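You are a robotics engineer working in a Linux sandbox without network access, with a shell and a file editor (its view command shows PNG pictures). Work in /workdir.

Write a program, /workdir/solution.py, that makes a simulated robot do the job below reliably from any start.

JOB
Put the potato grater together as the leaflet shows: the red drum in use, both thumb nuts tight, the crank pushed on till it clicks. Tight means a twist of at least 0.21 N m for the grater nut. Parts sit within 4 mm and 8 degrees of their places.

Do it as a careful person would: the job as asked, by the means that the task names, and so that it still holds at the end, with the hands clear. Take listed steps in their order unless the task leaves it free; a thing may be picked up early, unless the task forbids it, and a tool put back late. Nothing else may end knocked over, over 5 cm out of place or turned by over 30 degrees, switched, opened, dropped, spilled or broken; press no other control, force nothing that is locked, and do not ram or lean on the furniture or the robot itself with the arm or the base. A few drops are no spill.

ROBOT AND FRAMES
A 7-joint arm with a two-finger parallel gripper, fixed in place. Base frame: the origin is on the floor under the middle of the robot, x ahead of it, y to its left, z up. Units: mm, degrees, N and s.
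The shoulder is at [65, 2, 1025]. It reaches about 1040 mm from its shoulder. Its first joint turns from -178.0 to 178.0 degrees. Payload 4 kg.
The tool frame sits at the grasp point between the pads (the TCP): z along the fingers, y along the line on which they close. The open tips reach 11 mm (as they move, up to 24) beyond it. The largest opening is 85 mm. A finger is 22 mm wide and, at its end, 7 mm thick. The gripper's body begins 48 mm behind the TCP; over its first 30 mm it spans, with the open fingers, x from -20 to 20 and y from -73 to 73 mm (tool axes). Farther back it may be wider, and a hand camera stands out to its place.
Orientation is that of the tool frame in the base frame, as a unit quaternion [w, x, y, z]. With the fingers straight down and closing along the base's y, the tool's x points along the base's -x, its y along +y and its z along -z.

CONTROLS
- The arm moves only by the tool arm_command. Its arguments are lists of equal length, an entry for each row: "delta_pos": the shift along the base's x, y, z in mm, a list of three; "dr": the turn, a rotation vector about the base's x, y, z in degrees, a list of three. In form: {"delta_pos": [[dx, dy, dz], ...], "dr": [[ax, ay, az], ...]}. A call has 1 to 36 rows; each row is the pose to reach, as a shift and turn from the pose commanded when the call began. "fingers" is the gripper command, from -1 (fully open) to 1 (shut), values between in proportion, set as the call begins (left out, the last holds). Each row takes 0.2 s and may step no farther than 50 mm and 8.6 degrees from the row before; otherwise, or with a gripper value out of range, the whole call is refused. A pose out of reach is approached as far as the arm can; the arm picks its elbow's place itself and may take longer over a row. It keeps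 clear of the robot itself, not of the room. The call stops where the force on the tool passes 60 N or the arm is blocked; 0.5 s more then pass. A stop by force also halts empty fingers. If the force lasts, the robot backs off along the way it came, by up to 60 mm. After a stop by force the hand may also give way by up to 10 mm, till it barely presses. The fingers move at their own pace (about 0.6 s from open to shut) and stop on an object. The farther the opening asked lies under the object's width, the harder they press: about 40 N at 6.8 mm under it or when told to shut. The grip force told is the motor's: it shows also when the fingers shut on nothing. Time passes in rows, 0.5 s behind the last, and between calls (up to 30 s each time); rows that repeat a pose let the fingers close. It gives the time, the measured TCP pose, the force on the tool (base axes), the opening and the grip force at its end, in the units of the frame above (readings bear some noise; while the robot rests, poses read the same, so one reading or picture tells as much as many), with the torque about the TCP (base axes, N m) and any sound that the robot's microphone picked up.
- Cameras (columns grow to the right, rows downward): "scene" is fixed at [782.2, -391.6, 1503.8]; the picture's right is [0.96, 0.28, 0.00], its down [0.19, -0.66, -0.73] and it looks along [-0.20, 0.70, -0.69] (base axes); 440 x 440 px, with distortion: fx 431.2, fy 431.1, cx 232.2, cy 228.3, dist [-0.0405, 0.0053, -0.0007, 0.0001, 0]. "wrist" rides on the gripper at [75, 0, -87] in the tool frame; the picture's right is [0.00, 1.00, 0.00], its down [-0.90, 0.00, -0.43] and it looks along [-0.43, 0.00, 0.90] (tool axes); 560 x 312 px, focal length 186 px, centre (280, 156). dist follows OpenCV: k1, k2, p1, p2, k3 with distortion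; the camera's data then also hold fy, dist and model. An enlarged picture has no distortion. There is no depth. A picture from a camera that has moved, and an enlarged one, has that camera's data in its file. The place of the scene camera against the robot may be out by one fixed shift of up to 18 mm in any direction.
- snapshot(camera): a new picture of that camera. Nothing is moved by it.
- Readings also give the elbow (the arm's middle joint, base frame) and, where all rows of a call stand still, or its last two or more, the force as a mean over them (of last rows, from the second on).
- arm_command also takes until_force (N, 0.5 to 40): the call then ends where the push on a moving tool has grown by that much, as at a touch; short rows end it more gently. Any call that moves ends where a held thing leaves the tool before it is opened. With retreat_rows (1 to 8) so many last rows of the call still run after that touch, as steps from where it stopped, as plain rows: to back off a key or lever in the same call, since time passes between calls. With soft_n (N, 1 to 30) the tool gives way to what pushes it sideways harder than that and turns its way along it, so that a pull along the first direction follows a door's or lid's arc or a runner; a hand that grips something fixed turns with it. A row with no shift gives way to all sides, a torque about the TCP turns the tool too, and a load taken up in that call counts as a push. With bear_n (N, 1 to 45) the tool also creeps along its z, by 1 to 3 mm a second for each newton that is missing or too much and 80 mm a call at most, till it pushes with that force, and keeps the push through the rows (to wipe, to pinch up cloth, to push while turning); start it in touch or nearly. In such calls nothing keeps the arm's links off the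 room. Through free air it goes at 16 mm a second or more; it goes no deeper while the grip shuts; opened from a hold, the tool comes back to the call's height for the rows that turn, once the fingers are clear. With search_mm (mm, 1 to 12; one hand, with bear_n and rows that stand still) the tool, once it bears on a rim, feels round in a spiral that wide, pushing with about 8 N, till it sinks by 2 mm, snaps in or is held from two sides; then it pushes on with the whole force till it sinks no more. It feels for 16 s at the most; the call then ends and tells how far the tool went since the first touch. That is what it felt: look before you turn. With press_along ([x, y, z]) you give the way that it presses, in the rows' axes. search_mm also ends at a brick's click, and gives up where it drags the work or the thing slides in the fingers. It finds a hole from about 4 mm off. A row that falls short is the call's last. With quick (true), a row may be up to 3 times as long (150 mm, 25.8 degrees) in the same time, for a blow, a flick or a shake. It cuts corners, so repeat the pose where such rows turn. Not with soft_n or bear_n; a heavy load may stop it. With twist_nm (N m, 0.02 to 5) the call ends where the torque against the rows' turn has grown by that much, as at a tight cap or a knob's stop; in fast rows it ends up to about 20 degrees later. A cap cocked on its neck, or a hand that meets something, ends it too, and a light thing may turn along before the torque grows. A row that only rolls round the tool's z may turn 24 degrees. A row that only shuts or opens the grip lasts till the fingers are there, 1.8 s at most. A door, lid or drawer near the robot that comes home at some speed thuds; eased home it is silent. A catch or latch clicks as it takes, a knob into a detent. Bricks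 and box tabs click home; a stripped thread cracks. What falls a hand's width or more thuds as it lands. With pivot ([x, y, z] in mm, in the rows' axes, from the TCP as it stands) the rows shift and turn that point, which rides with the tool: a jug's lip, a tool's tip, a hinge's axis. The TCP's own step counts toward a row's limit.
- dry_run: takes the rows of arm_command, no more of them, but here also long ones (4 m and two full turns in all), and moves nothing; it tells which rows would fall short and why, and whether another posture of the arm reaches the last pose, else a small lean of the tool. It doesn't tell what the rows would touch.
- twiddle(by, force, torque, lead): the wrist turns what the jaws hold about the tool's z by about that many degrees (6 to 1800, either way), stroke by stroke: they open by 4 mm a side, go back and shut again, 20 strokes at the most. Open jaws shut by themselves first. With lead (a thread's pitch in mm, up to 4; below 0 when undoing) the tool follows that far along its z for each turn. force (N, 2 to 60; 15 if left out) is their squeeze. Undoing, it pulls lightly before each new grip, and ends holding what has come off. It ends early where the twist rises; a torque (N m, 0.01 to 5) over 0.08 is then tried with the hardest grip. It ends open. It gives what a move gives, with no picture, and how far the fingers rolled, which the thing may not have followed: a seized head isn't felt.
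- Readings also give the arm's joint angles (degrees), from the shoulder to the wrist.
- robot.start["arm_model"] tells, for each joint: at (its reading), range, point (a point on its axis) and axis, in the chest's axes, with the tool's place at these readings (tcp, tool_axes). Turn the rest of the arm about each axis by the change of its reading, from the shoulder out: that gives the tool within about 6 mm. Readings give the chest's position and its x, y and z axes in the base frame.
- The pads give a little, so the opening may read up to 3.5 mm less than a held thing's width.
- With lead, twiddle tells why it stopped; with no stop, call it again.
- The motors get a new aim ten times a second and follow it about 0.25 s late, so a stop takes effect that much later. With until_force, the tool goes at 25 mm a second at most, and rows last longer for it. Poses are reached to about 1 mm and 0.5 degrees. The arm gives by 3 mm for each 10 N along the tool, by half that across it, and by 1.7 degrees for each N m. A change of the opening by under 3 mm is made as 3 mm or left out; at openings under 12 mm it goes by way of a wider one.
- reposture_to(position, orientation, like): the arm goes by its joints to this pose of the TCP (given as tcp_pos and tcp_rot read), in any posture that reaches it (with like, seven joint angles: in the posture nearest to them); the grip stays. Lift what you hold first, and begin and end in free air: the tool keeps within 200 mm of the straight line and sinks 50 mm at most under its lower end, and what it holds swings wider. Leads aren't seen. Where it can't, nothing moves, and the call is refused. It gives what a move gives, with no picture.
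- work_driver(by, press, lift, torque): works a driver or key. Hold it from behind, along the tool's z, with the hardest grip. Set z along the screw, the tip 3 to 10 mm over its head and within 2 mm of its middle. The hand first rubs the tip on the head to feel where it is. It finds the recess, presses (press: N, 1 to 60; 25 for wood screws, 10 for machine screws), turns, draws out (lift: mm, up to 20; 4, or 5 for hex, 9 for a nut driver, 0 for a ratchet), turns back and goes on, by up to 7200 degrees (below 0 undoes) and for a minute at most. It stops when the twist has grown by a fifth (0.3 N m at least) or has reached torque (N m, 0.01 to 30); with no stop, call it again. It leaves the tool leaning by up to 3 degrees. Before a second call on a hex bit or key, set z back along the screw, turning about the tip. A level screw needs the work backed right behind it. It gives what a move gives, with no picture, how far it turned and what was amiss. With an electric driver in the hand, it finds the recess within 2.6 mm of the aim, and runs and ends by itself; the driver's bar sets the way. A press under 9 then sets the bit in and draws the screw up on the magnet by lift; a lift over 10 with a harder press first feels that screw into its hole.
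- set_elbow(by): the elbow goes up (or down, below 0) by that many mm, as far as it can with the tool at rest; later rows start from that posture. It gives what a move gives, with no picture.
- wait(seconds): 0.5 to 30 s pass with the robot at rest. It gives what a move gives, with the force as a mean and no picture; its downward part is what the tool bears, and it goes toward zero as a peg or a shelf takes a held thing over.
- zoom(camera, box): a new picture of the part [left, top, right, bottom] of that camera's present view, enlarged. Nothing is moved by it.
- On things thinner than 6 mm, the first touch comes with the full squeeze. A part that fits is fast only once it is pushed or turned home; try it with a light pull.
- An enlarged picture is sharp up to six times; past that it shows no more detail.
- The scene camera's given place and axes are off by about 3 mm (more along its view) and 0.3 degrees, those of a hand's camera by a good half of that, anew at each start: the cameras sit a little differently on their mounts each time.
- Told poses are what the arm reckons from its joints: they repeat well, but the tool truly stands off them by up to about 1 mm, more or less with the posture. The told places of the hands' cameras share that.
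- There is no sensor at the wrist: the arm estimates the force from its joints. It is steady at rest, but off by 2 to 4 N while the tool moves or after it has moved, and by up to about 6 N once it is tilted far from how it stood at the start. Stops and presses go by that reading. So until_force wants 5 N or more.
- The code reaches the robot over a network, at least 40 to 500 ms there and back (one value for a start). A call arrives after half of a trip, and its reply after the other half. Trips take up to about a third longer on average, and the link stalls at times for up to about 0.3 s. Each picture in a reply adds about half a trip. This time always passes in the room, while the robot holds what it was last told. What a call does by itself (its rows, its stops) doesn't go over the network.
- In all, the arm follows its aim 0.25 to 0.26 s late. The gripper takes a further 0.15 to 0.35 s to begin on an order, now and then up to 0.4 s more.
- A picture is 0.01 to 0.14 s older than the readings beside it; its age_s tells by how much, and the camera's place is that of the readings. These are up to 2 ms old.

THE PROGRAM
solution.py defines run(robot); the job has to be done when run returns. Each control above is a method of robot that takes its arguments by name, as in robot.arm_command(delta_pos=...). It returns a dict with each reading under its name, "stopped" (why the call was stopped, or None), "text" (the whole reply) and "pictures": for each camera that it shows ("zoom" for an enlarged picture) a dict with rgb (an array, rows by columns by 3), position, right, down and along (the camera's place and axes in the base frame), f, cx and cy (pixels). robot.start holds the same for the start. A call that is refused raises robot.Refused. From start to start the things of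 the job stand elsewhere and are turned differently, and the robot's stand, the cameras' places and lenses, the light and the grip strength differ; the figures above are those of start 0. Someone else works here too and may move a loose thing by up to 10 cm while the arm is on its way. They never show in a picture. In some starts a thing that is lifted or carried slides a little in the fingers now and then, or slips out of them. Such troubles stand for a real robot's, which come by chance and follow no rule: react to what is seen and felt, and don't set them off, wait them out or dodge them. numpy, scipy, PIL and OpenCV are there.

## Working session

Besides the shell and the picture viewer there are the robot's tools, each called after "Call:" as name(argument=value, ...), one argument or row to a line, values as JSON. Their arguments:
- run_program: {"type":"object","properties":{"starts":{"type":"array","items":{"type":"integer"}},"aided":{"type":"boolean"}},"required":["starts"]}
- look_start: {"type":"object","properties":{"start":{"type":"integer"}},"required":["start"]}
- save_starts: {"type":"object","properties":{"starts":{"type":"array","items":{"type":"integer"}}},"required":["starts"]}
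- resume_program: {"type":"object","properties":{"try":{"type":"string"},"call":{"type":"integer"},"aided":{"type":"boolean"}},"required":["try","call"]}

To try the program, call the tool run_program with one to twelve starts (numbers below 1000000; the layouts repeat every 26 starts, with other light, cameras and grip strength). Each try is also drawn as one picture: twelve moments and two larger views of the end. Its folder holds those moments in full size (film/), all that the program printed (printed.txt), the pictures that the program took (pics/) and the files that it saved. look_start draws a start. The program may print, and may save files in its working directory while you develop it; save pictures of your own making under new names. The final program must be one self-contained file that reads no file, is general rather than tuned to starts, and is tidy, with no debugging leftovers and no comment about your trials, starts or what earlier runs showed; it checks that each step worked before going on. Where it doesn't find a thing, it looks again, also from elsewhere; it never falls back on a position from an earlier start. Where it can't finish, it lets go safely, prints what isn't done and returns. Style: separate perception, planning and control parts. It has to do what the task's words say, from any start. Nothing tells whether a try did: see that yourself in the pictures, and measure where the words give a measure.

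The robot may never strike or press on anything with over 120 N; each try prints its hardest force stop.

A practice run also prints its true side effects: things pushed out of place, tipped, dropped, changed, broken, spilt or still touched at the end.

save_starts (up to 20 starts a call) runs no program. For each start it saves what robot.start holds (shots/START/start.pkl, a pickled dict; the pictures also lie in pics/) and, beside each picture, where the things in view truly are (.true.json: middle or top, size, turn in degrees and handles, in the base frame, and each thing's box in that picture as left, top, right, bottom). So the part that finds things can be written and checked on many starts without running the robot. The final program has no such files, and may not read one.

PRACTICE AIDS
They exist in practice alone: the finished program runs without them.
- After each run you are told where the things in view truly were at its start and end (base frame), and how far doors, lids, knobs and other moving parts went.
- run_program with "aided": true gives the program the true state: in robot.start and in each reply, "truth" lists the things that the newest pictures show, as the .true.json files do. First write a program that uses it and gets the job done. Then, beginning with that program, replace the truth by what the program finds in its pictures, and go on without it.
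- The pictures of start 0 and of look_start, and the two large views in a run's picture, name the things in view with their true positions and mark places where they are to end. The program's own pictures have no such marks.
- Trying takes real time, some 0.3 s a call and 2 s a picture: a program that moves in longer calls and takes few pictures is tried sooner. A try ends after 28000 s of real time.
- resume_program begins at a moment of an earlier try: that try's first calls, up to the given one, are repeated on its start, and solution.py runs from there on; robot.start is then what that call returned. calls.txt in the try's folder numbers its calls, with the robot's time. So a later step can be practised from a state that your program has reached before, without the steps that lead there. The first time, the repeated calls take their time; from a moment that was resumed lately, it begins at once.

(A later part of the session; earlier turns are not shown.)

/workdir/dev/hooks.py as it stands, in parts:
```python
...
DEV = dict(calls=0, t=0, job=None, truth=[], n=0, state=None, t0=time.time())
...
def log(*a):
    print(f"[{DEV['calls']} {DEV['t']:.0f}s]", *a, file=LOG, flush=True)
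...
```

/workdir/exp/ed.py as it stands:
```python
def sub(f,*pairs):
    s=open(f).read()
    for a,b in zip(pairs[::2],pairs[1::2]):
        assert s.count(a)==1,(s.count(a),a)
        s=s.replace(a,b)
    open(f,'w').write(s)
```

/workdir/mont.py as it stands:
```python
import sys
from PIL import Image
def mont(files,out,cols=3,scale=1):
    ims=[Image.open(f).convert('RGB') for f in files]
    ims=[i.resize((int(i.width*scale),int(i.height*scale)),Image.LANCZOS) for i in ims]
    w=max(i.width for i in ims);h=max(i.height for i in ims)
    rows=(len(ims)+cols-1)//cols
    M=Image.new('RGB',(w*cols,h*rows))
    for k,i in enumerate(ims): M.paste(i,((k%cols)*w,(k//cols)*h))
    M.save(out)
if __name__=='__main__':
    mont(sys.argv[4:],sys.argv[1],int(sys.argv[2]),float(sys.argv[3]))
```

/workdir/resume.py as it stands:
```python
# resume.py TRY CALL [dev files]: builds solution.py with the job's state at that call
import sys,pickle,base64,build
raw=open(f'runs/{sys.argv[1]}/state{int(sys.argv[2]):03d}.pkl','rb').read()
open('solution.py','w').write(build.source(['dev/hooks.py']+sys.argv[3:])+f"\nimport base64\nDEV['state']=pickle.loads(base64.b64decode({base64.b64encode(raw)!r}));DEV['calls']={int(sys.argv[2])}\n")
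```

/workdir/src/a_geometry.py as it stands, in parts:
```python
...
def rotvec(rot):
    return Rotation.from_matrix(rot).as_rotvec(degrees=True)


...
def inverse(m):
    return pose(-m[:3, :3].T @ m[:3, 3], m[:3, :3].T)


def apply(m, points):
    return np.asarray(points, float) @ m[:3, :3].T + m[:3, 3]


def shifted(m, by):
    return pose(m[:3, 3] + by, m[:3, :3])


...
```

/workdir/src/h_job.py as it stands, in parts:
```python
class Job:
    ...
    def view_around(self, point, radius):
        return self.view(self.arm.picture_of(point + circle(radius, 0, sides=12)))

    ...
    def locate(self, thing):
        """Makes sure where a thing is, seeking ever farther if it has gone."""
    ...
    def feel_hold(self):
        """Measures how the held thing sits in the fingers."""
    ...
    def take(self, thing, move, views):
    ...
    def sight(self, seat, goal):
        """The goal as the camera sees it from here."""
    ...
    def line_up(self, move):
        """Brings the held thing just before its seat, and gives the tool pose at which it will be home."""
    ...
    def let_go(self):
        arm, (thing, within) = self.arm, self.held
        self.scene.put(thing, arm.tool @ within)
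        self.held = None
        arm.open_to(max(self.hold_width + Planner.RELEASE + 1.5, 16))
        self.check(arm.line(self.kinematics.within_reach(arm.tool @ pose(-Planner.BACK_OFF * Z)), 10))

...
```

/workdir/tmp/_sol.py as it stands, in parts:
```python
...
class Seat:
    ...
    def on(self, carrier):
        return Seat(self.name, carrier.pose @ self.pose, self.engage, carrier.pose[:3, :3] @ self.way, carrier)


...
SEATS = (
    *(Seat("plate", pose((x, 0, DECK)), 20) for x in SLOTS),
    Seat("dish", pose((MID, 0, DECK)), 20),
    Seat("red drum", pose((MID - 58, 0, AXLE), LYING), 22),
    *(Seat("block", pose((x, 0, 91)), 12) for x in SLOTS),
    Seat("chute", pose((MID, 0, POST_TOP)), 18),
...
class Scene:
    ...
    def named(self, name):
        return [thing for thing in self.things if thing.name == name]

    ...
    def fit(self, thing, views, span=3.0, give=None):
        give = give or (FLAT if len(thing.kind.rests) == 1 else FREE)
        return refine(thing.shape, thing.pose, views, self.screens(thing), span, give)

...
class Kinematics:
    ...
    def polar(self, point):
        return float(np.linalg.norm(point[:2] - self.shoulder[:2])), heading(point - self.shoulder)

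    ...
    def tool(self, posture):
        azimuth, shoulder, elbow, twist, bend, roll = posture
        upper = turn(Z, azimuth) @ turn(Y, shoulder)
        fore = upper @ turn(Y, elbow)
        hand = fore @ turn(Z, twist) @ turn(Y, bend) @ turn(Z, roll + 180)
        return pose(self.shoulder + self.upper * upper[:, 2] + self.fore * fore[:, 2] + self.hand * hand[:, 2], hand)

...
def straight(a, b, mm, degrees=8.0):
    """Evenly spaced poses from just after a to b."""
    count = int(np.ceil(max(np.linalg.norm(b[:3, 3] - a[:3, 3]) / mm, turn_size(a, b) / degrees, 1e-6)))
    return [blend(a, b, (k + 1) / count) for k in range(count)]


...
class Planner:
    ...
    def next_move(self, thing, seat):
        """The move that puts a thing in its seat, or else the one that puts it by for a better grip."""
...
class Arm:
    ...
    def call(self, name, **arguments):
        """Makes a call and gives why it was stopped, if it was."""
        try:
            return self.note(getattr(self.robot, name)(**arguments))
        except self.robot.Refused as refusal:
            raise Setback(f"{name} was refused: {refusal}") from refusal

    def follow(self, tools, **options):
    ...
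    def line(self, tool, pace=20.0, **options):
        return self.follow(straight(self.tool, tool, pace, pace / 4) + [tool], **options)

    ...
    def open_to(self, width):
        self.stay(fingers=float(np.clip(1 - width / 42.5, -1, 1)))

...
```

```bash
cd /workdir && tail -n 3 runs/009_start5/calls.txt && cat > dev/x3.py <<'E'
def main(job):
    scene, arm = job.scene, job.arm
    step = SEATS[7]
    thing = min(scene.named('nut'), key=lambda t: job.kinematics.polar(t.middle)[0])
    seat = step.on(scene.base)
    thing.pose = seat.pose; scene.fitted[step] = thing
    arm.open_to(0)
    def roll(a, **k):
        return arm.call('arm_command', delta_pos=[[0,0,0]]*2, dr=[(a*arm.tool[:3,2]).tolist()]*2, **k)
    for a in [-0.7]*10 + [-3]*4 + [3]*3 + [1.5]*14:
        roll(a)
        if arm.reply['torque'][2] > 0.95: break
    arm.open_to(41)
    arm.line(shifted(arm.tool, 60*Z))
    thing = scene.named('crank')[0]
    step = SEATS[9]
    views = job.locate(thing)
    seat = step.on(scene.base)
    move = job.planner.next_move(thing, seat)
    job.take(thing, move, views)
    home = job.line_up(move)
    def short(): return float((home[:3, 3] - arm.tool[:3, 3]) @ seat.way)
    start, end = shifted(home, -short() * seat.way), shifted(home, 12 * seat.way)
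    arm.follow([start] + straight(start, end, 2.5), until_force=7)
    log('short', short())
    job.feel_hold(); job.sight(seat, move.goal)
    scene.fit(scene.named('red drum')[0], [job.view_around(move.goal[:3,3], 110)])
E
python3 resume.py 009_start5 352 dev/x3.py
```

```text
350 604.5 s zoom
351 616.5 s twiddle
352 616.6 s zoom
```

Call:
resume_program(
  try="009_start5",
  call=352,
  aided=true,
)

```text
start 5: the program ran to its end; ended at 681 s after 60 calls; force stops 0; side effects: grater crank is still touched; picture: runs/010_start5/film.png
truly, at the start (base frame, mm): grater base middle [447.0, 284.0, 807.0], turned -22.0 degrees; side plate middle [188.0, 420.0, 794.0], turned -50.0 degrees; bearing block middle [623.0, -67.0, 762.0], turned -49.0 degrees; fine drum middle [342.0, 564.0, 818.0], turned 34.0 degrees; side plate middle [226.0, 374.0, 794.0], turned -50.0 degrees; bearing block middle [677.0, 51.0, 762.0], turned 132.0 degrees; medium drum middle [301.0, 418.0, 818.0], turned -103.0 degrees; catch dish middle [135.0, 500.0, 765.0], turned -50.0 degrees; coarse drum middle [537.0, 15.0, 778.0], turned -139.0 degrees; feed chute middle [713.0, 166.0, 774.0], turned 41.0 degrees; potato pusher middle [246.0, 553.0, 788.0], turned 25.0 degrees; drum brush middle [294.0, 495.0, 810.0], turned -50.0 degrees; grater nut middle [733.0, -6.0, 759.0], turned -65.0 degrees; grater nut middle [847.0, 118.0, 751.0], turned -21.0 degrees; grater crank middle [615.0, 82.0, 761.0], turned 41.0 degrees; parts board middle [653.0, 74.0, 747.0], turned -49.0 degrees
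truly, at the end (base frame, mm): grater base middle [447.0, 284.0, 807.0], turned -22.0 degrees; side plate middle [437.0, 288.0, 799.0], turned -22.0 degrees; bearing block middle [433.0, 289.0, 844.0], turned -22.0 degrees; fine drum middle [342.0, 564.0, 818.0], turned 34.0 degrees; side plate middle [527.0, 252.0, 799.0], turned -22.0 degrees; bearing block middle [526.0, 253.0, 844.0], turned 158.0 degrees; medium drum middle [301.0, 418.0, 818.0], turned -103.0 degrees; catch dish middle [484.0, 269.0, 769.0], turned -22.0 degrees; coarse drum middle [484.0, 269.0, 825.0], turned -112.0 degrees; feed chute middle [484.0, 269.0, 881.0], turned -22.0 degrees; potato pusher middle [246.0, 553.0, 788.0], turned 25.0 degrees; drum brush middle [294.0, 495.0, 810.0], turned -50.0 degrees; grater nut middle [459.0, 207.0, 871.0], turned -25.0 degrees; grater nut middle [847.0, 118.0, 751.0], turned -21.0 degrees; grater crank middle [571.0, 262.0, 825.0], turned 68.0 degrees; parts board middle [653.0, 74.0, 747.0], turned -49.0 degrees
```

```bash
cd /workdir && cut -c1-330 runs/010_start5/log.txt | sed 's/ q \[[^]]*\]//'; python3 mont.py tmp/a.png 2 1.0 $(ls runs/010_start5/o*.jpg | tail -n 8)
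```

```text
[353 618s]   . arm_com 1 {'fingers': 1.0} [459.6, 208.7, 890.1] F [0.1, -0.2, 0.6] M [0.13, -0.13, -0.24] w 27.2 
[354 619s]   . arm_com 2  [459.6, 208.7, 890.1] F [-0.2, 0.4, 1.8] M [-0.01, 0.4, -0.16] w 27.2 
[355 620s]   . arm_com 2  [459.6, 208.7, 890.1] F [1.1, 0.3, 0.3] M [0.14, 0.33, -0.37] w 27.2 
[356 621s]   . arm_com 2  [459.6, 208.7, 890.1] F [-0.8, 0.0, 0.6] M [0.14, -0.11, -0.42] w 27.2 
[357 622s]   . arm_com 2  [459.5, 208.7, 890.1] F [1.2, 0.6, 0.1] M [0.1, 0.46, -0.26] w 27.2 
[358 623s]   . arm_com 2  [459.6, 208.7, 890.1] F [0.0, 0.4, 0.4] M [-0.03, 0.15, -0.27] w 27.2 
[359 624s]   . arm_com 2  [459.6, 208.7, 890.1] F [0.4, 0.8, 0.2] M [0.09, 0.02, -0.44] w 27.2 
[360 625s]   . arm_com 2  [459.6, 208.7, 890.1] F [1.3, 1.0, 0.3] M [0.11, 0.27, -0.41] w 27.2 
[361 626s]   . arm_com 2  [459.5, 208.7, 890.1] F [1.6, 0.8, 0.2] M [0.07, 0.42, -0.39] w 27.2 
[362 627s]   . arm_com 2  [459.5, 208.7, 890.0] F [1.8, 1.0, 0.0] M [0.08, 0.39, -0.38] w 27.2 
[363 628s]   . arm_com 2  [459.6, 208.7, 890.0] F [-0.4, 0.1, 0.2] M [0.09, -0.15, -0.45] w 27.2 
[364 628s]   . arm_com 2  [459.5, 208.7, 890.0] F [0.1, -0.4, -1.2] M [0.17, -0.11, -0.3] w 27.2 
[365 630s]   . arm_com 2  [459.5, 208.6, 890.0] F [-0.1, 0.1, -0.2] M [-0.03, 0.11, -0.18] w 27.2 
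[366 630s]   . arm_com 2  [459.5, 208.6, 890.0] F [0.3, 0.0, -1.5] M [0.32, 0.04, -0.24] w 27.2 
[367 631s]   . arm_com 2  [459.5, 208.6, 890.0] F [-1.2, 0.2, -1.2] M [0.16, -0.38, -0.19] w 27.2 
[368 632s]   . arm_com 2  [459.5, 208.6, 890.0] F [-1.0, 0.2, 1.1] M [-0.03, 0.14, -0.05] w 27.2 
[369 633s]   . arm_com 2  [459.5, 208.7, 890.0] F [-0.4, 0.0, 0.1] M [-0.07, 0.2, 0.07] w 27.2 
[370 634s]   . arm_com 2  [459.5, 208.7, 890.0] F [0.2, 0.2, -0.7] M [0.07, 0.22, 0.08] w 27.2 
[371 635s]   . arm_com 2  [459.5, 208.7, 890.0] F [-0.3, -0.3, -0.5] M [0.1, -0.08, -0.06] w 27.2 
[372 636s]   . arm_com 2  [459.5, 208.7, 890.0] F [0.3, 0.1, -0.4] M [0.05, 0.21, 0.06] w 27.2 
[373 637s]   . arm_com 2  [459.5, 208.7, 890.0] F [0.6, 0.6, -0.2] M [0.09, 0.1, 0.1] w 27.2 
[374 638s]   . arm_com 2  [459.5, 208.7, 890.0] F [-1.7, -0.1, 1.5] M [-0.06, -0.04, 0.16] w 26.8 
[375 639s]   . arm_com 2  [459.5, 208.6, 890.0] F [0.0, 0.2, -0.4] M [0.06, 0.22, 0.17] w 26.8 
[376 640s]   . arm_com 2  [459.6, 208.8, 890.0] F [0.8, 0.0, 0.1] M [0.14, 0.13, 0.21] w 27.2 
[377 641s]   . arm_com 2  [459.6, 208.7, 890.0] F [-1.0, -0.4, 2.1] M [0.06, 0.18, 0.31] w 27.2 
[378 642s]   . arm_com 2  [459.6, 208.7, 889.9] F [-0.2, -0.8, 0.6] M [0.04, -0.14, 0.21] w 27.2 
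[379 643s]   . arm_com 2  [459.6, 208.7, 889.9] F [1.4, 0.3, 0.4] M [0.05, 0.18, 0.09] w 27.2 
[380 644s]   . arm_com 2  [459.7, 208.7, 889.9] F [-0.6, -0.2, 1.8] M [0.02, 0.08, 0.31] w 27.2 
[381 645s]   . arm_com 2  [459.7, 208.7, 889.9] F [0.6, -0.1, 0.4] M [0.07, 0.31, 0.19] w 27.2 
[382 646s]   . arm_com 2  [459.7, 208.6, 889.8] F [1.6, 0.1, -0.1] M [0.17, 0.06, 0.08] w 27.2 
[383 647s]   . arm_com 2  [459.7, 208.7, 889.8] F [1.9, 0.5, -0.2] M [0.13, 0.13, 0.1] w 27.2 
[384 648s]   . arm_com 2  [459.8, 208.7, 889.8] F [0.2, 0.3, 1.4] M [0.08, 0.3, 0.42] w 27.2 
[385 649s]   . arm_com 1 {'fingers': 0.04} [459.7, 208.7, 889.8] F [0.5, 0.3, -0.2] M [0.08, 0.2, -0.09] w 41.2 
[386 650s]   . arm_com 4  [459.6, 209.0, 950.2] F [0.1, -0.7, -0.5] M [0.24, 0.07, -0.15] w 41.2 
[387 653s]   . arm_com 10  [593.8, 29.4, 842.7] F [1.8, 0.2, 1.3] M [0.1, 0.31, -0.17] w 41.2 
[388 654s]   . set_elb 0 {'by': 120} [593.9, 29.5, 842.7] F [2.4, -0.1, 1.0] M [0.11, 0.42, -0.08] w 41.2 out of reach, approached as far as the arm can: row 1
[389 656s]   . arm_com 1 {'fingers': -1.0} [593.8, 29.5, 842.7] F [2.3, -0.2, 1.0] M [0.13, 0.41, -0.08] w 84.8 
[392 659s]   . arm_com 14  [620.1, 80.4, 871.7] F [1.2, 0.5, -0.7] M [-0.05, 0.2, -0.08] w 84.8 
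[394 659s] search crank 2 q0.82 e0.83 c0.82 s7.6 (array([614.9,  83.1, 761.8]), 91, '[ 193.9 -133.8   20.9] z[0.88, -0.47, -0.01] x[0.47, 0.88, 0.0]')
[394 659s] PLAN crank ('crank', np.float64(3.8), 'open', 23.3, 'w', 5.3, 'tcp', array([31.8, 21.7, 17.4]), 'lean', 15, 15)
[395 662s]   . arm_com 1 {'fingers': 0.45} [620.0, 80.6, 871.8] F [1.2, 0.5, -0.7] M [-0.04, 0.2, -0.09] w 23.6 
[396 665s]   . arm_com 12  [620.9, 102.9, 827.4] F [0.7, 0.5, 0.4] M [-0.12, 0.05, -0.16] w 23.6 
[397 666s]   . set_elb 0 {'by': 120} [620.8, 103.0, 827.5] F [-0.3, 0.5, -0.6] M [-0.09, 0.12, -0.02] w 23.6 out of reach, approached as far as the arm can: row 1
[398 666s] take crank q0.88 e0.88 c0.86 s5.1 moved [0.6 0.3 0.2] [-0.3 -0.1  0.1] [ 194.4 -133.4   21. ] z[0.88, -0.47, -0.0] x[0.47, 0.88, -0.0]
[398 666s] take crank q0.83 e0.84 c0.83 s8.1 moved [ 0.2  0.1 -0. ] [-0.1  0.1  0. ] [ 194.  -133.7   20.9] z[0.88, -0.47, -0.01] x[0.47, 0.88, -0.0]
[399 669s]   . arm_com 11 {'until_force': 9} [612.6, 95.9, 783.4] F [0.5, -1.4, -0.1] M [0.4, 0.1, -0.03] w 23.6 
[400 670s]   . arm_com 1 {'fingers': 1.0} [612.6, 95.9, 783.5] F [0.7, -1.5, 0.0] M [0.4, 0.12, -0.02] w 5.6 
[401 672s]   . arm_com 6  [612.4, 95.9, 821.5] F [0.8, -0.7, 1.1] M [0.14, 0.08, -0.21] w 5.6 
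[402 672s] feel_hold crank q0.85 e0.84 c0.86 s3.2 moved [-0.5 -0.9  0.1] [-1.4 -0.6  0.5] [ 194.2 -134.7   58.4] z[0.89, -0.46, 0.01] x[0.46, 0.89, -0.01]
[403 675s]   . arm_com 12  [595.6, 259.4, 847.6] F [-0.4, 0.6, -1.6] M [-0.05, 0.14, 0.02] w 5.6 
[404 675s] feel_hold crank q0.82 e0.82 c0.83 s3.4 moved [0.2 0.5 0.5] [0.4 0.3 0.1] [130.6  -0.   85.3] z[1.0, -0.0, -0.01] x[0.0, 1.0, 0.0]
[405 675s] sight base q0.80 e0.81 c0.79 s2.2 moved [ 0.1 -0.1 -0.6] [0.  0.  0.1] [ 0.1 -0.1 -0.6] z[0.0, -0.0, 1.0] x[1.0, 0.0, -0.0]
[406 677s]   . arm_com 4  [589.8, 262.3, 847.9] F [1.0, 0.8, -0.6] M [-0.04, 0.2, -0.09] w 5.6 
[407 677s] feel_hold crank q0.83 e0.82 c0.85 s3.7 moved [ 0.3 -0.5 -0.5] [0.2 0.1 0.3] [124.9  -0.1  85.2] z[1.0, 0.0, -0.0] x[-0.0, 1.0, 0.0]
[408 677s] sight base q0.80 e0.80 c0.79 s2.0 moved [ 0.2 -0.  -0.6] [0. 0. 0.] [ 0.1  0.  -0.6] z[0.0, -0.0, 1.0] x[1.0, 0.0, -0.0]
[409 680s]   . arm_com 14 {'until_force': 7} [563.0, 273.0, 847.7] F [5.9, -2.4, -1.1] M [0.16, -0.03, 0.13] w 5.6 heard: snap
[409 680s] short -8.666859007709313
[410 680s] feel_hold crank q0.83 e0.84 c0.83 s3.3 moved [ 0.2 -0.2 -0.7] [-1.2 -1.1  0.3] [96.8 -0.4 83.6] z[1.0, 0.01, 0.03] x[-0.01, 1.0, -0.01]
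[411 680s] sight base q0.61 e0.82 c0.62 s1.3 moved [ 0.3 -0.1 -0.5] [0.  0.  0.1] [ 0.2  0.  -0.5] z[0.0, -0.0, 1.0] x[1.0, 0.0, -0.0]
[412 680s] main red drum q0.30 e0.54 c0.02 s1.4 moved [2.5 2.  1. ] [ 2.3 -0.8  0.9] [-15.7   2.6  86.8] z[1.0, 0.02, -0.01] x[-0.02, 1.0, 0.04]
[412 680s] STEP 
[412 680s] real 495 cpu 3
```

View /workdir/tmp/a.png

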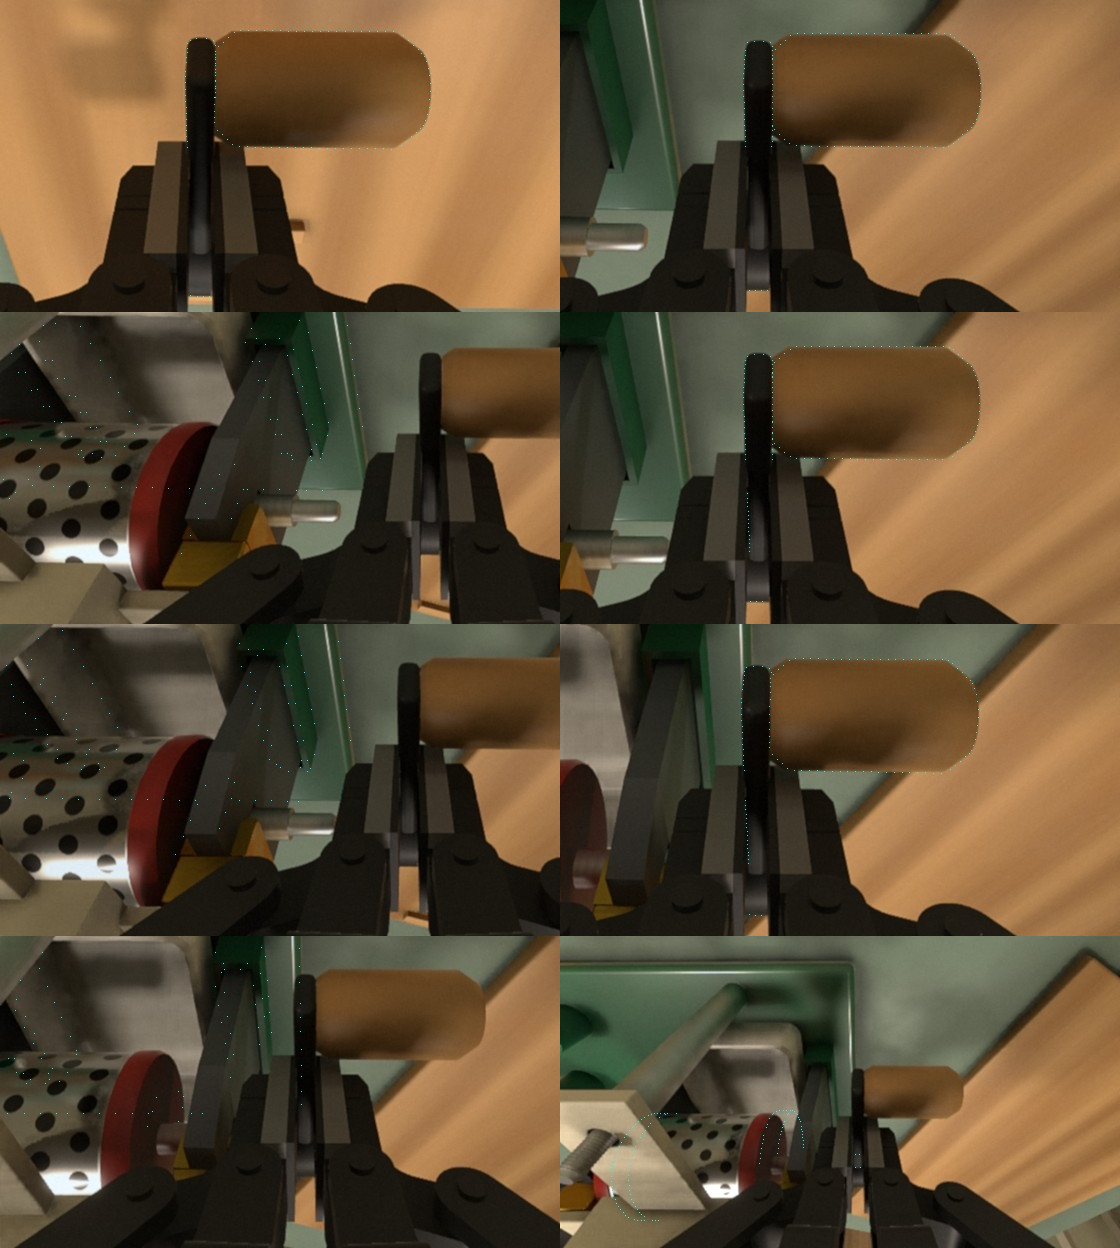

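```bash
cd /workdir && head -c 700 shots/5/pics/000_scene.true.json; cat >> dev/hooks.py <<'E'
def truth(job, *names):
    r = job.arm.robot.r.snapshot(camera='scene'); DEV['calls'] += 1
    b = inverse(job.scene.base.pose); out = []
    for t in r.get('truth', []):
        if any(n in t['name'] for n in names):
            p = apply(b, t['middle'])
            if abs(p[0]) < 160 and abs(p[1]) < 100: out.append(f"{t['name'].split()[-1]}{p}")
    log('TRUTH', ' '.join(out))
E
cat > dev/x3.py <<'E'
def main(job):
    scene, arm = job.scene, job.arm
    step = SEATS[7]
    thing = min(scene.named('nut'), key=lambda t: job.kinematics.polar(t.middle)[0])
    seat = step.on(scene.base)
    thing.pose = seat.pose; scene.fitted[step] = thing
    arm.open_to(0)
    t0 = arm.tool
    def roll(a, **k):
        arm.call('arm_command', delta_pos=[[0,0,0]]*2, dr=[(a*arm.tool[:3,2]).tolist()]*2, **k)
        M = [arm.reply['torque'][2]] + [arm.robot.r.wait(seconds=0.5)['torque'][2] for _ in range(3)]; DEV['calls'] += 3
        log('ROLL', round(-rotvec(arm.tool[:3,:3] @ t0[:3,:3].T)[2], 1), M, round(np.mean(M), 2))
    for a in [4]*14:
        roll(a)
        if 'heard' in arm.reply['text']: break
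    arm.open_to(41)
    arm.line(shifted(arm.tool, 60*Z))
    thing = scene.named('crank')[0]
    step = SEATS[9]
    views = job.locate(thing)
    seat = step.on(scene.base)
    move = job.planner.next_move(thing, seat)
    job.take(thing, move, views)
    home = job.line_up(move)
    def short(): return float((home[:3, 3] - arm.tool[:3, 3]) @ seat.way)
    T = lambda: truth(job, 'plate', 'block', 'coarse', 'crank')
    T()
    for s in (8, 4, 2, 0, -2, -4, -6, -8, -10):
        arm.line(shifted(home, -s * seat.way), 2); heard = 'heard' in arm.reply['text']
        log('short', short()); T()
        if heard: break
    for s in (-4, -2, 0, 1):
        if short() < s:
            arm.line(shifted(home, -s * seat.way), 2)
            log('short', short()); T()
    job.let_go(); T()
    arm.call('wait', seconds=3); T()
E
python3 resume.py 009_start5 352 dev/x3.py
```

```text
{"time_s": 0.0, "things": [{"name": "grater base", "centre": [447.0, 284.0, 807.0], "size": [220.0, 164.0, 135.0], "yaw": -22.0, "tilt": 0, "foot_top_z": [740.0, 875.0], "box": [200, 187, 275, 280]}, {"name": "side plate", "centre": [188.0, 420.0, 794.0], "size": [8.0, 56.0, 89.0], "yaw": -50.0, "tilt": 0, "foot_top_z": [750.0, 839.0], "box": [190, 296, 217, 338]}, {"name": "bearing block", "centre": [623.0, -67.0, 762.0], "size": [18.0, 24.0, 25.0], "yaw": -49.0, "tilt": 0, "foot_top_z": [750.0, 775.0], "box": [341, 172, 353, 186]}, {"name": "fine drum", "centre": [342.0, 564.0, 818.0], "size": [56.0, 56.0, 136.0], "yaw": 34.0, "tilt": 0, "foot_top_z": [750.0, 886.0], "box": [102, 244, 134,
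```

Call:
resume_program(
  try="009_start5",
  call=352,
  aided=true,
)

```text
start 5: the program ran to its end; ended at 709 s after 83 calls; force stops 0; side effects: grater crank is still touched; picture: runs/011_start5/film.png
truly, at the start (base frame, mm): grater base middle [447.0, 284.0, 807.0], turned -22.0 degrees; side plate middle [188.0, 420.0, 794.0], turned -50.0 degrees; bearing block middle [623.0, -67.0, 762.0], turned -49.0 degrees; fine drum middle [342.0, 564.0, 818.0], turned 34.0 degrees; side plate middle [226.0, 374.0, 794.0], turned -50.0 degrees; bearing block middle [677.0, 51.0, 762.0], turned 132.0 degrees; medium drum middle [301.0, 418.0, 818.0], turned -103.0 degrees; catch dish middle [135.0, 500.0, 765.0], turned -50.0 degrees; coarse drum middle [537.0, 15.0, 778.0], turned -139.0 degrees; feed chute middle [713.0, 166.0, 774.0], turned 41.0 degrees; potato pusher middle [246.0, 553.0, 788.0], turned 25.0 degrees; drum brush middle [294.0, 495.0, 810.0], turned -50.0 degrees; grater nut middle [733.0, -6.0, 759.0], turned -65.0 degrees; grater nut middle [847.0, 118.0, 751.0], turned -21.0 degrees; grater crank middle [615.0, 82.0, 761.0], turned 41.0 degrees; parts board middle [653.0, 74.0, 747.0], turned -49.0 degrees
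truly, at the end (base frame, mm): grater base middle [447.0, 284.0, 807.0], turned -22.0 degrees; side plate middle [440.0, 286.0, 798.0], turned -22.0 degrees; bearing block middle [440.0, 286.0, 843.0], turned -22.0 degrees; fine drum middle [342.0, 564.0, 818.0], turned 34.0 degrees; side plate middle [528.0, 252.0, 798.0], turned -22.0 degrees; bearing block middle [529.0, 252.0, 843.0], turned 158.0 degrees; medium drum middle [301.0, 418.0, 818.0], turned -103.0 degrees; catch dish middle [484.0, 269.0, 769.0], turned -22.0 degrees; coarse drum middle [493.0, 266.0, 825.0], turned -112.0 degrees; feed chute middle [484.0, 269.0, 881.0], turned -22.0 degrees; potato pusher middle [246.0, 553.0, 788.0], turned 25.0 degrees; drum brush middle [294.0, 495.0, 810.0], turned -50.0 degrees; grater nut middle [459.0, 207.0, 871.0], turned -29.0 degrees; grater nut middle [847.0, 118.0, 751.0], turned -21.0 degrees; grater crank middle [598.0, 251.0, 825.0], turned 68.0 degrees; parts board middle [653.0, 74.0, 747.0], turned -49.0 degrees
Traceback (most recent call last):
  File "solution.py", line 1970, in run
    main(make_job(robot))
    ~~~~^^^^^^^^^^^^^^^^^
  File "solution.py", line 2014, in main
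    T()
    ~^^
  File "solution.py", line 2013, in <lambda>
    T = lambda: truth(job, 'plate', 'block', 'coarse', 'crank')
                ~~~~~^^^^^^^^^^^^^^^^^^^^^^^^^^^^^^^^^^^^^^^^^^
  File "solution.py", line 1983, in truth
    p = apply(b, t['middle'])
                 ~^^^^^^^^^^
KeyError: 'middle'
```

```bash
cd /workdir && cut -c1-330 runs/011_start5/log.txt | sed 's/ q \[[^]]*\]//' | grep -E 'ROLL|TRUTH|short|heard|Error|line|real' 
```

```text
[357 619s] ROLL 3.6 [0.19, 0.06, 0.03, 0.02] 0.08
[361 623s] ROLL 7.3 [0.48, 0.2, 0.04, 0.0] 0.18
[365 627s] ROLL 11.1 [0.36, 0.13, 0.19, 0.22] 0.22
[369 631s] ROLL 15.3 [0.37, 0.15, 0.02, 0.07] 0.15
[373 635s] ROLL 19.4 [0.27, -0.07, 0.02, -0.13] 0.02
[377 639s] ROLL 23.6 [0.16, 0.13, -0.12, 0.07] 0.06
[381 644s] ROLL 27.4 [0.06, -0.09, -0.11, -0.15] -0.07
[385 648s] ROLL 31.9 [-0.01, -0.14, -0.16, -0.28] -0.15
[389 652s] ROLL 35.8 [0.02, -0.32, -0.26, -0.19] -0.19
[393 656s] ROLL 39.4 [0.22, 0.05, 0.01, 0.1] 0.1
[397 661s] ROLL 43.6 [0.01, 0.2, 0.02, -0.09] 0.04
[401 665s] ROLL 47.3 [0.18, 0.0, -0.1, -0.06] 0.0
[405 669s] ROLL 51.6 [0.2, -0.01, 0.14, 0.13] 0.12
[409 673s] ROLL 55.6 [0.08, 0.13, 0.08, -0.2] 0.02
  File "solution.py", line 1970, in run
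  File "solution.py", line 2014, in main
  File "solution.py", line 2013, in <lambda>
  File "solution.py", line 1983, in truth
KeyError: 'middle'
[435 709s] real 192 cpu 3
```

```bash
cd /workdir && python3 - <<'E'
exec(open('exp/ed.py').read())
sub('dev/hooks.py', "p = apply(b, t['middle'])", "p = apply(b, t['centre'])", """out.append(f"{t['name'].split()[-1]}{p}")""", """out.append(f"{t['name'].split()[-1]}{p}y{t['yaw']:.0f}t{t['tilt']}")""")
s=open('dev/x3.py').read()
a=s.index("    arm.open_to(0)"); b=s.index("    arm.line(shifted(arm.tool, 60*Z))")
s=s[:a]+"""    truth(job, 'nut')
    log([t for t in arm.robot.r.snapshot(camera='scene')['truth'] if 'nut' in t['name']]); DEV['calls'] += 1
    for tq in (0.3, 0.4, 0.5, 0.7, 1.0):
        log('TW', tq, arm.call('twiddle', by=60, lead=1.0, torque=tq), arm.reply['fingers rolled']); truth(job, 'nut')
"""+s[b:]
open('dev/x3.py','w').write(s)
E
python3 resume.py 009_start5 352 dev/x3.py
```

```text
(no output)
```

Call:
resume_program(
  try="009_start5",
  call=352,
  aided=true,
)

```text
start 5: the program ran to its end; ended at 682 s after 16 calls; force stops 0; side effects: none; picture: runs/012_start5/film.png
truly, at the start (base frame, mm): grater base middle [447.0, 284.0, 807.0], turned -22.0 degrees; side plate middle [188.0, 420.0, 794.0], turned -50.0 degrees; bearing block middle [623.0, -67.0, 762.0], turned -49.0 degrees; fine drum middle [342.0, 564.0, 818.0], turned 34.0 degrees; side plate middle [226.0, 374.0, 794.0], turned -50.0 degrees; bearing block middle [677.0, 51.0, 762.0], turned 132.0 degrees; medium drum middle [301.0, 418.0, 818.0], turned -103.0 degrees; catch dish middle [135.0, 500.0, 765.0], turned -50.0 degrees; coarse drum middle [537.0, 15.0, 778.0], turned -139.0 degrees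; feed chute middle [713.0, 166.0, 774.0], turned 41.0 degrees; potato pusher middle [246.0, 553.0, 788.0], turned 25.0 degrees; drum brush middle [294.0, 495.0, 810.0], turned -50.0 degrees; grater nut middle [733.0, -6.0, 759.0], turned -65.0 degrees; grater nut middle [847.0, 118.0, 751.0], turned -21.0 degrees; grater crank middle [615.0, 82.0, 761.0], turned 41.0 degrees; parts board middle [653.0, 74.0, 747.0], turned -49.0 degrees
truly, at the end (base frame, mm): grater base middle [447.0, 284.0, 807.0], turned -22.0 degrees; side plate middle [440.0, 286.0, 798.0], turned -22.0 degrees; bearing block middle [440.0, 286.0, 843.0], turned -22.0 degrees; fine drum middle [342.0, 564.0, 818.0], turned 34.0 degrees; side plate middle [528.0, 252.0, 798.0], turned -22.0 degrees; bearing block middle [529.0, 252.0, 843.0], turned 158.0 degrees; medium drum middle [301.0, 418.0, 818.0], turned -103.0 degrees; catch dish middle [484.0, 269.0, 769.0], turned -22.0 degrees; coarse drum middle [493.0, 266.0, 825.0], turned -112.0 degrees; feed chute middle [484.0, 269.0, 881.0], turned -22.0 degrees; potato pusher middle [246.0, 553.0, 788.0], turned 25.0 degrees; drum brush middle [294.0, 495.0, 810.0], turned -50.0 degrees; grater nut middle [459.0, 207.0, 871.0], turned -28.0 degrees; grater nut middle [847.0, 118.0, 751.0], turned -21.0 degrees; grater crank middle [615.0, 82.0, 761.0], turned 41.0 degrees; parts board middle [653.0, 74.0, 747.0], turned -49.0 degrees
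Traceback (most recent call last):
  File "solution.py", line 1970, in run
    main(make_job(robot))
    ~~~~^^^^^^^^^^^^^^^^^
  File "solution.py", line 2001, in main
    views = job.locate(thing)
  File "solution.py", line 1728, in locate
    views = self.inspect(thing)
  File "solution.py", line 1708, in inspect
    self.travel(tool)
    ~~~~~~~~~~~^^^^^^
  File "solution.py", line 1641, in travel
    raise Setback("the arm fell short")
<run_path>.Setback: the arm fell short
```

```bash
cd /workdir && cut -c1-430 runs/012_start5/log.txt | sed 's/ q \[[^]]*\]//' | grep -E 'TW|name|TRUTH|short|heard|Error|line|real|twid' 
```

```text
[353 0s] TRUTH nut[ 40.9 -67.2 129.8]y-18t0
[353 0s] [{'name': 'grater nut', 'centre': [459.0, 207.0, 871.0], 'size': [28.0, 28.0, 18.0], 'yaw': -18.0, 'tilt': 0, 'foot_top_z': [862.0, 880.0]}]
[355 628s]   . twiddle 0 {'by': 60, 'lead': 1.0, 'torque': 0.3} [459.5, 208.6, 890.1] F [0.8, -0.9, -0.2] M [0.15, 0.14, -0.04] w 41.2 fingers rolled: 0.0|strokes: 2|stopped: the twist at the wrist rose to the torque asked for
[355 628s] TW 0.3 the twist at the wrist rose to the torque asked for 0.0
[356 628s] TRUTH nut[ 40.9 -67.2 129.8]y-20t0
[357 640s]   . twiddle 0 {'by': 60, 'lead': 1.0, 'torque': 0.4} [459.5, 208.4, 890.1] F [-0.3, -0.6, -1.0] M [0.15, -0.04, -0.06] w 41.6 fingers rolled: 1.0|strokes: 2|stopped: the twist at the wrist rose to the torque asked for
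[357 640s] TW 0.4 the twist at the wrist rose to the torque asked for 1.0
[358 640s] TRUTH nut[ 40.9 -67.2 129.8]y-26t0
[359 648s]   . twiddle 0 {'by': 60, 'lead': 1.0, 'torque': 0.5} [459.7, 208.2, 890.0] F [1.4, -0.5, -0.3] M [0.24, 0.29, -0.21] w 41.2 fingers rolled: 60.0|strokes: 1
[359 648s] TW 0.5 None 60.0
[360 648s] TRUTH nut[ 40.9 -67.2 129.8]y-27t0
[361 662s]   . twiddle 0 {'by': 60, 'lead': 1.0, 'torque': 0.7} [460.0, 208.1, 889.5] F [-0.1, 0.9, 0.6] M [-0.2, 0.14, -0.1] w 40.9 fingers rolled: 60.0|strokes: 1
[361 662s] TW 0.7 None 60.0
[362 662s] TRUTH nut[ 40.9 -67.2 129.8]y-28t0
[363 676s]   . twiddle 0 {'by': 60, 'lead': 1.0, 'torque': 1.0} [459.8, 207.9, 889.2] F [0.8, 0.3, -0.3] M [0.03, 0.27, -0.09] w 41.6 fingers rolled: 60.0|strokes: 1
[363 676s] TW 1.0 None 60.0
[364 676s] TRUTH nut[ 40.9 -67.2 129.8]y-28t0
[366 680s]   . arm_com 17  [525.1, 172.1, 988.6] F [1.2, -0.8, 1.0] M [0.08, 0.34, -0.04] w 41.6 out of reach, approached as far as the arm can: row 8 (row 8: joint 6, 7 at its end (1 is at the shoulder); short by 19.0 mm and 6.0 degrees)
[368 682s]   . arm_com 10  [526.8, 168.7, 980.2] F [1.6, 0.7, 1.2] M [0.06, 0.11, 0.04] w 41.6 out of reach, approached as far as the arm can: row 1 (row 1: joint 6, 7 at its end (1 is at the shoulder); short by 9.0 mm and 2.0 degrees)
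[368 682s] SETBACK the arm fell short
  File "solution.py", line 1970, in run
  File "solution.py", line 2001, in main
  File "solution.py", line 1728, in locate
  File "solution.py", line 1708, in inspect
  File "solution.py", line 1641, in travel
    raise Setback("the arm fell short")
<run_path>.Setback: the arm fell short
[368 682s] real 111 cpu 1
```

```bash
cd /workdir && cut -c1-230 runs/012_start5/log.txt | grep -E '  \. ' | tail -n 6;  cut -c1-230 runs/011_start5/log.txt | grep -E '  \. ' | tail -n 17 | head -n 8; python3 -c "
import pickle;s=pickle.load(open('shots/5/start.pkl','rb'));print(s['arm_model']['range'], s.keys())"
```

```text
[361 662s]   . twiddle 0 {'by': 60, 'lead': 1.0, 'torque': 0.7} [460.0, 208.1, 889.5] F [-0.1, 0.9, 0.6] M [-0.2, 0.14, -0.1] w 40.9 q [  63   38   56  100  -35   62 -175] fingers rolled: 60.0|strokes: 1
[363 676s]   . twiddle 0 {'by': 60, 'lead': 1.0, 'torque': 1.0} [459.8, 207.9, 889.2] F [0.8, 0.3, -0.3] M [0.03, 0.27, -0.09] w 41.6 q [  66   42   63  100  -40   66 -175] fingers rolled: 60.0|strokes: 1
[365 678s]   . arm_com 4  [459.6, 208.3, 949.6] F [0.6, 0.4, 0.0] M [0.04, 0.12, -0.15] w 41.6 q [  70   40   73   95  -39   76 -176] 
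[366 680s]   . arm_com 17  [525.1, 172.1, 988.6] F [1.2, -0.8, 1.0] M [0.08, 0.34, -0.04] w 41.6 q [  57   71  116   82  -72  117 -175] out of reach, approached as far as the arm can: row 8 (row 8: joint 6, 7 at its end (1 is at t
[367 681s]   . set_elb 0 {'by': 120} [524.7, 172.6, 988.6] F [1.0, -0.6, 1.1] M [0.06, 0.31, -0.05] w 41.6 q [  57   71  116   82  -72  117 -175] out of reach, approached as far as the arm can: row 1
[368 682s]   . arm_com 10  [526.8, 168.7, 980.2] F [1.6, 0.7, 1.2] M [0.06, 0.11, 0.04] w 41.6 q [  57   72  117   83  -73  117 -175] out of reach, approached as far as the arm can: row 1 (row 1: joint 6, 7 at its end (1 is at the
[402 669s]   . arm_com 2  [459.5, 208.3, 889.6] F [0.2, -0.5, -0.1] M [0.15, -0.05, 0.2] w 28.1 q [  57   35   45   99  -27   58 -147] 
[406 673s]   . arm_com 2  [459.7, 208.3, 889.6] F [0.4, 0.0, -0.5] M [0.21, 0.14, 0.08] w 28.1 q [  58   35   46   99  -28   59 -151] 
[410 677s]   . arm_com 1 {'fingers': 0.04} [459.4, 208.3, 889.5] F [1.0, 0.9, 0.1] M [-0.12, 0.12, -0.01] w 40.9 q [  58   35   46   99  -27   59 -151] 
[411 679s]   . arm_com 4  [459.3, 208.1, 949.8] F [0.4, 1.1, -0.1] M [-0.13, 0.19, -0.22] w 40.9 q [  60   30   49   94  -23   67 -155] 
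[412 683s]   . arm_com 16  [594.2, 30.4, 843.1] F [0.2, 1.0, -0.4] M [-0.14, 0.07, -0.1] w 40.9 q [ 22  45  34  85 -27  58 -94] 
[413 685s]   . set_elb 0 {'by': 120} [594.4, 30.4, 842.9] F [-0.1, 1.1, 0.8] M [-0.05, 0.1, -0.12] w 40.9 q [  12   42   15   84  -12   55 -105] out of reach, approached as far as the arm can: row 1
[414 686s]   . arm_com 1 {'fingers': -1.0} [594.4, 30.4, 843.0] F [-0.1, 1.2, 0.8] M [-0.05, 0.1, -0.12] w 85.1 q [  12   42   15   84  -12   55 -105] 
[417 690s]   . arm_com 14  [619.9, 80.5, 871.9] F [0.1, -1.0, 0.2] M [0.21, 0.01, -0.21] w 85.1 q [  4  44  -7  75   5  62 -33] 
[[-175.0, 175.0], [-126.0, 126.0], [-175.0, 175.0], [2.0, 145.0], [-175.0, 175.0], [-117.0, 117.0], [-175.0, 175.0]] dict_keys(['stopped', 'text', 'time_s', 'tcp_pos', 'tcp_rot', 'contact_force', 'torque', 'width', 'finger_force', 'joint angles', 'elbow', 'chest position', 'chest axes', 'pictures', 'arm_model'])
```

```bash
cd /workdir && python3 - <<'E'
s=open('dev/x3.py').read()
a=s.index("    truth(job, 'nut')"); b=s.index("    arm.line(shifted(arm.tool, 60*Z))")
open('dev/x3.py','w').write(s[:a]+s[b:])
E
python3 resume.py 009_start5 352 dev/x3.py
```

```text
(no output)
```

Call:
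resume_program(
  try="009_start5",
  call=352,
  aided=true,
)

```text
start 5: the program ran to its end; ended at 668 s after 52 calls; force stops 0; side effects: none; picture: runs/013_start5/film.png
truly, at the start (base frame, mm): grater base middle [447.0, 284.0, 807.0], turned -22.0 degrees; side plate middle [188.0, 420.0, 794.0], turned -50.0 degrees; bearing block middle [623.0, -67.0, 762.0], turned -49.0 degrees; fine drum middle [342.0, 564.0, 818.0], turned 34.0 degrees; side plate middle [226.0, 374.0, 794.0], turned -50.0 degrees; bearing block middle [677.0, 51.0, 762.0], turned 132.0 degrees; medium drum middle [301.0, 418.0, 818.0], turned -103.0 degrees; catch dish middle [135.0, 500.0, 765.0], turned -50.0 degrees; coarse drum middle [537.0, 15.0, 778.0], turned -139.0 degrees; feed chute middle [713.0, 166.0, 774.0], turned 41.0 degrees; potato pusher middle [246.0, 553.0, 788.0], turned 25.0 degrees; drum brush middle [294.0, 495.0, 810.0], turned -50.0 degrees; grater nut middle [733.0, -6.0, 759.0], turned -65.0 degrees; grater nut middle [847.0, 118.0, 751.0], turned -21.0 degrees; grater crank middle [615.0, 82.0, 761.0], turned 41.0 degrees; parts board middle [653.0, 74.0, 747.0], turned -49.0 degrees
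truly, at the end (base frame, mm): grater base middle [447.0, 284.0, 807.0], turned -22.0 degrees; side plate middle [440.0, 287.0, 798.0], turned -22.0 degrees; bearing block middle [440.0, 286.0, 843.0], turned -22.0 degrees; fine drum middle [342.0, 564.0, 818.0], turned 34.0 degrees; side plate middle [528.0, 252.0, 798.0], turned -22.0 degrees; bearing block middle [528.0, 252.0, 843.0], turned 158.0 degrees; medium drum middle [301.0, 418.0, 818.0], turned -103.0 degrees; catch dish middle [484.0, 269.0, 769.0], turned -22.0 degrees; coarse drum middle [492.0, 266.0, 825.0], turned -112.0 degrees; feed chute middle [484.0, 269.0, 881.0], turned -22.0 degrees; potato pusher middle [246.0, 553.0, 788.0], turned 25.0 degrees; drum brush middle [294.0, 495.0, 810.0], turned -50.0 degrees; grater nut middle [459.0, 207.0, 871.0], turned -18.0 degrees; grater nut middle [847.0, 118.0, 751.0], turned -21.0 degrees; grater crank middle [570.0, 235.0, 799.0], turned -113.0 degrees; parts board middle [653.0, 74.0, 747.0], turned -49.0 degrees
```

```bash
cd /workdir && cut -c1-430 runs/013_start5/log.txt | sed 's/ q \[[^]]*\]//' | sed -n '/TRUTH/,$p' 
```

```text
[377 648s] TRUTH plate[-6.  -0.8 56.9]y-22t0 block[ -6.   -0.9 101.9]y-22t0 plate[88.3  0.2 56.9]y-22t0 block[ 89.2   0.6 101.9]y158t0 drum[50.6  0.2 83.9]y-112t90 crank[152.4  25.8  83.9]y67t90
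[378 650s]   . arm_com 7  [578.9, 266.3, 848.3] F [0.6, 0.1, -1.4] M [0.21, 0.15, -0.18] w 5.6 
[378 650s] short 8.641566660322303
[379 650s] TRUTH plate[-7.3 -0.3 57.9]y-22t2 block[ -8.3  -0.7 102.9]y-22t2 plate[88.3  0.2 56.9]y-22t0 block[ 89.2   0.6 101.9]y158t0 drum[48.4  0.4 83.9]y-110t90 crank[142.   24.9  84.9]y67t90
[380 651s]   . arm_com 4  [574.3, 267.7, 847.7] F [0.5, 0.3, -0.8] M [0.1, -0.02, -0.11] w 5.6 
[380 651s] short 3.850685190471272
[381 651s] TRUTH plate[-7.3 -0.3 57.9]y-22t1 block[ -8.3  -0.7 102.9]y-22t1 plate[88.3  0.2 56.9]y-22t0 block[ 89.2   0.6 101.9]y158t0 drum[48.8 -0.5 83.9]y-112t90 crank[136.6  24.9  83.9]y67t90
[382 652s]   . arm_com 2  [572.7, 269.3, 848.3] F [0.8, 0.1, -1.0] M [0.15, 0.07, -0.27] w 5.6 
[382 652s] short 1.7710222461070855
[383 652s] TRUTH plate[-7.3 -0.3 57.9]y-22t1 block[ -8.3  -0.7 102.9]y-22t1 plate[88.3  0.2 56.9]y-22t0 block[ 89.2   0.6 101.9]y158t0 drum[48.4  0.4 83.9]y-109t90 crank[135.3  25.4  84.9]y67t90
[384 653s]   . arm_com 2  [570.9, 268.9, 847.7] F [1.3, -0.1, -0.7] M [0.17, 0.25, -0.26] w 5.6 
[384 653s] short 0.24814005492114566
[385 653s] TRUTH plate[-7.3 -0.3 57.9]y-22t1 block[ -8.3  -0.7 102.9]y-22t1 plate[88.3  0.2 56.9]y-22t0 block[ 89.2   0.6 101.9]y158t0 drum[47.5  0.  83.9]y-112t90 crank[133.5  24.7  83.9]y67t91
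[386 654s]   . arm_com 3  [568.8, 270.6, 847.6] F [1.7, -0.3, -0.5] M [0.12, 0.32, -0.15] w 5.6 
[386 654s] short -2.3326882066266412
[387 654s] TRUTH plate[-8.2 -0.7 57.9]y-22t3 block[-10.5  -0.5 101.9]y-22t3 plate[88.3  0.2 56.9]y-22t0 block[ 89.2   0.6 101.9]y158t0 drum[45.2  0.2 83.9]y-111t90 crank[130.9  25.8  83.9]y67t91
[388 655s]   . arm_com 2  [567.6, 270.6, 848.1] F [1.3, -0.8, -0.7] M [0.25, 0.27, -0.18] w 5.6 
[388 655s] short -3.4472047284372644
[389 655s] TRUTH plate[-8.2 -0.7 57.9]y-22t3 block[-11.4  -0.9 101.9]y-22t3 plate[88.3  0.2 56.9]y-22t0 block[ 89.2   0.6 101.9]y158t0 drum[44.3 -0.1 83.9]y-112t90 crank[129.9  25.4  83.9]y68t90
[390 657s]   . arm_com 3  [564.8, 271.2, 847.4] F [1.6, -2.7, -1.5] M [0.21, 0.08, 0.13] w 5.6 heard: snap
[390 657s] short -6.269708609397025
[391 657s] TRUTH plate[-8.2 -0.7 57.9]y-22t4 block[-12.3  -1.3 101.9]y-22t4 plate[88.3  0.2 56.9]y-22t0 block[ 88.3   0.2 101.9]y158t0 drum[43.4 -0.5 83.9]y-113t90 crank[127.1  24.3  83.9]y68t90
[392 658s]   . arm_com 3  [566.9, 271.5, 848.4] F [-0.1, -1.8, -1.7] M [0.15, 0.11, 0.06] w 5.6 
[392 658s] short -4.431278557805259
[393 658s] TRUTH plate[-7.7  0.6 57.9]y-22t3 block[-10.8   0.4 102.9]y-22t3 plate[88.3  0.2 56.9]y-22t0 block[ 88.3   0.2 101.9]y158t0 drum[45.2  0.2 84.9]y-111t90 crank[128.6  26.   84.9]y68t90
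[394 659s]   . arm_com 3  [569.5, 270.1, 847.6] F [1.1, -1.8, -1.0] M [0.09, 0.37, 0.0] w 5.6 
[394 659s] short -1.4971363730487035
[395 659s] TRUTH plate[-6.4  0.1 57.9]y-22t0 block[ -7.3  -0.3 102.9]y-22t0 plate[88.3  0.2 56.9]y-22t0 block[ 88.3   0.2 101.9]y158t0 drum[47.5  0.  83.9]y-111t90 crank[131.2  24.9  83.9]y68t90
[396 660s]   . arm_com 2  [570.6, 269.8, 848.0] F [0.2, -0.9, -0.5] M [-0.05, 0.22, 0.04] w 5.6 
[396 660s] short -0.36448709189720385
[397 660s] TRUTH plate[-5.4  0.4 57.9]y-22t1 block[ -5.5   0.4 102.9]y-22t1 plate[88.3  0.2 56.9]y-22t0 block[ 88.3   0.2 101.9]y158t0 drum[49.7 -0.1 83.9]y-110t90 crank[133.1  25.6  84.9]y68t90
[398 661s]   . arm_com 2  [571.7, 269.0, 848.0] F [-0.4, -1.6, 0.2] M [-0.04, 0.07, 0.12] w 5.6 
[398 661s] short 0.953823507699975
[399 661s] TRUTH plate[-5.4  0.4 57.9]y-22t1 block[ -4.5   0.8 102.9]y-22t1 plate[88.3  0.2 56.9]y-22t0 block[ 88.3   0.2 101.9]y158t0 drum[50.6  0.2 83.9]y-112t90 crank[134.4  25.1  83.9]y67t90
[400 662s]   . arm_com 1 {'fingers': 0.62} [571.8, 269.2, 848.2] F [0.2, -0.4, 1.3] M [0.03, 0.05, -0.1] w 16.0 
[401 664s]   . arm_com 6  [576.4, 279.5, 892.2] F [0.6, -0.5, 0.0] M [0.0, 0.21, -0.12] w 16.0 
[402 664s] TRUTH plate[-6.4  0.1 56.9]y-22t0 block[ -6.   -0.9 101.9]y-22t0 plate[88.3  0.2 56.9]y-22t0 block[ 88.3   0.2 101.9]y158t0 drum[49.7 -0.1 83.9]y-112t90 crank[133.6   0.   57.9]y-113t90
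[403 668s]   . wait 0 {'seconds': 3} [576.4, 279.4, 892.1] F [0.6, -0.4, 0.0] M [-0.02, 0.21, -0.12] w 16.0 
[404 668s] TRUTH plate[-6.4  0.1 56.9]y-22t0 block[ -6.   -0.9 101.9]y-22t0 plate[88.3  0.2 56.9]y-22t0 block[ 88.3   0.2 101.9]y158t0 drum[49.7 -0.1 83.9]y-112t90 crank[133.6   0.   57.9]y-113t90
[404 668s] STEP 
[404 668s] real 68 cpu 2
```

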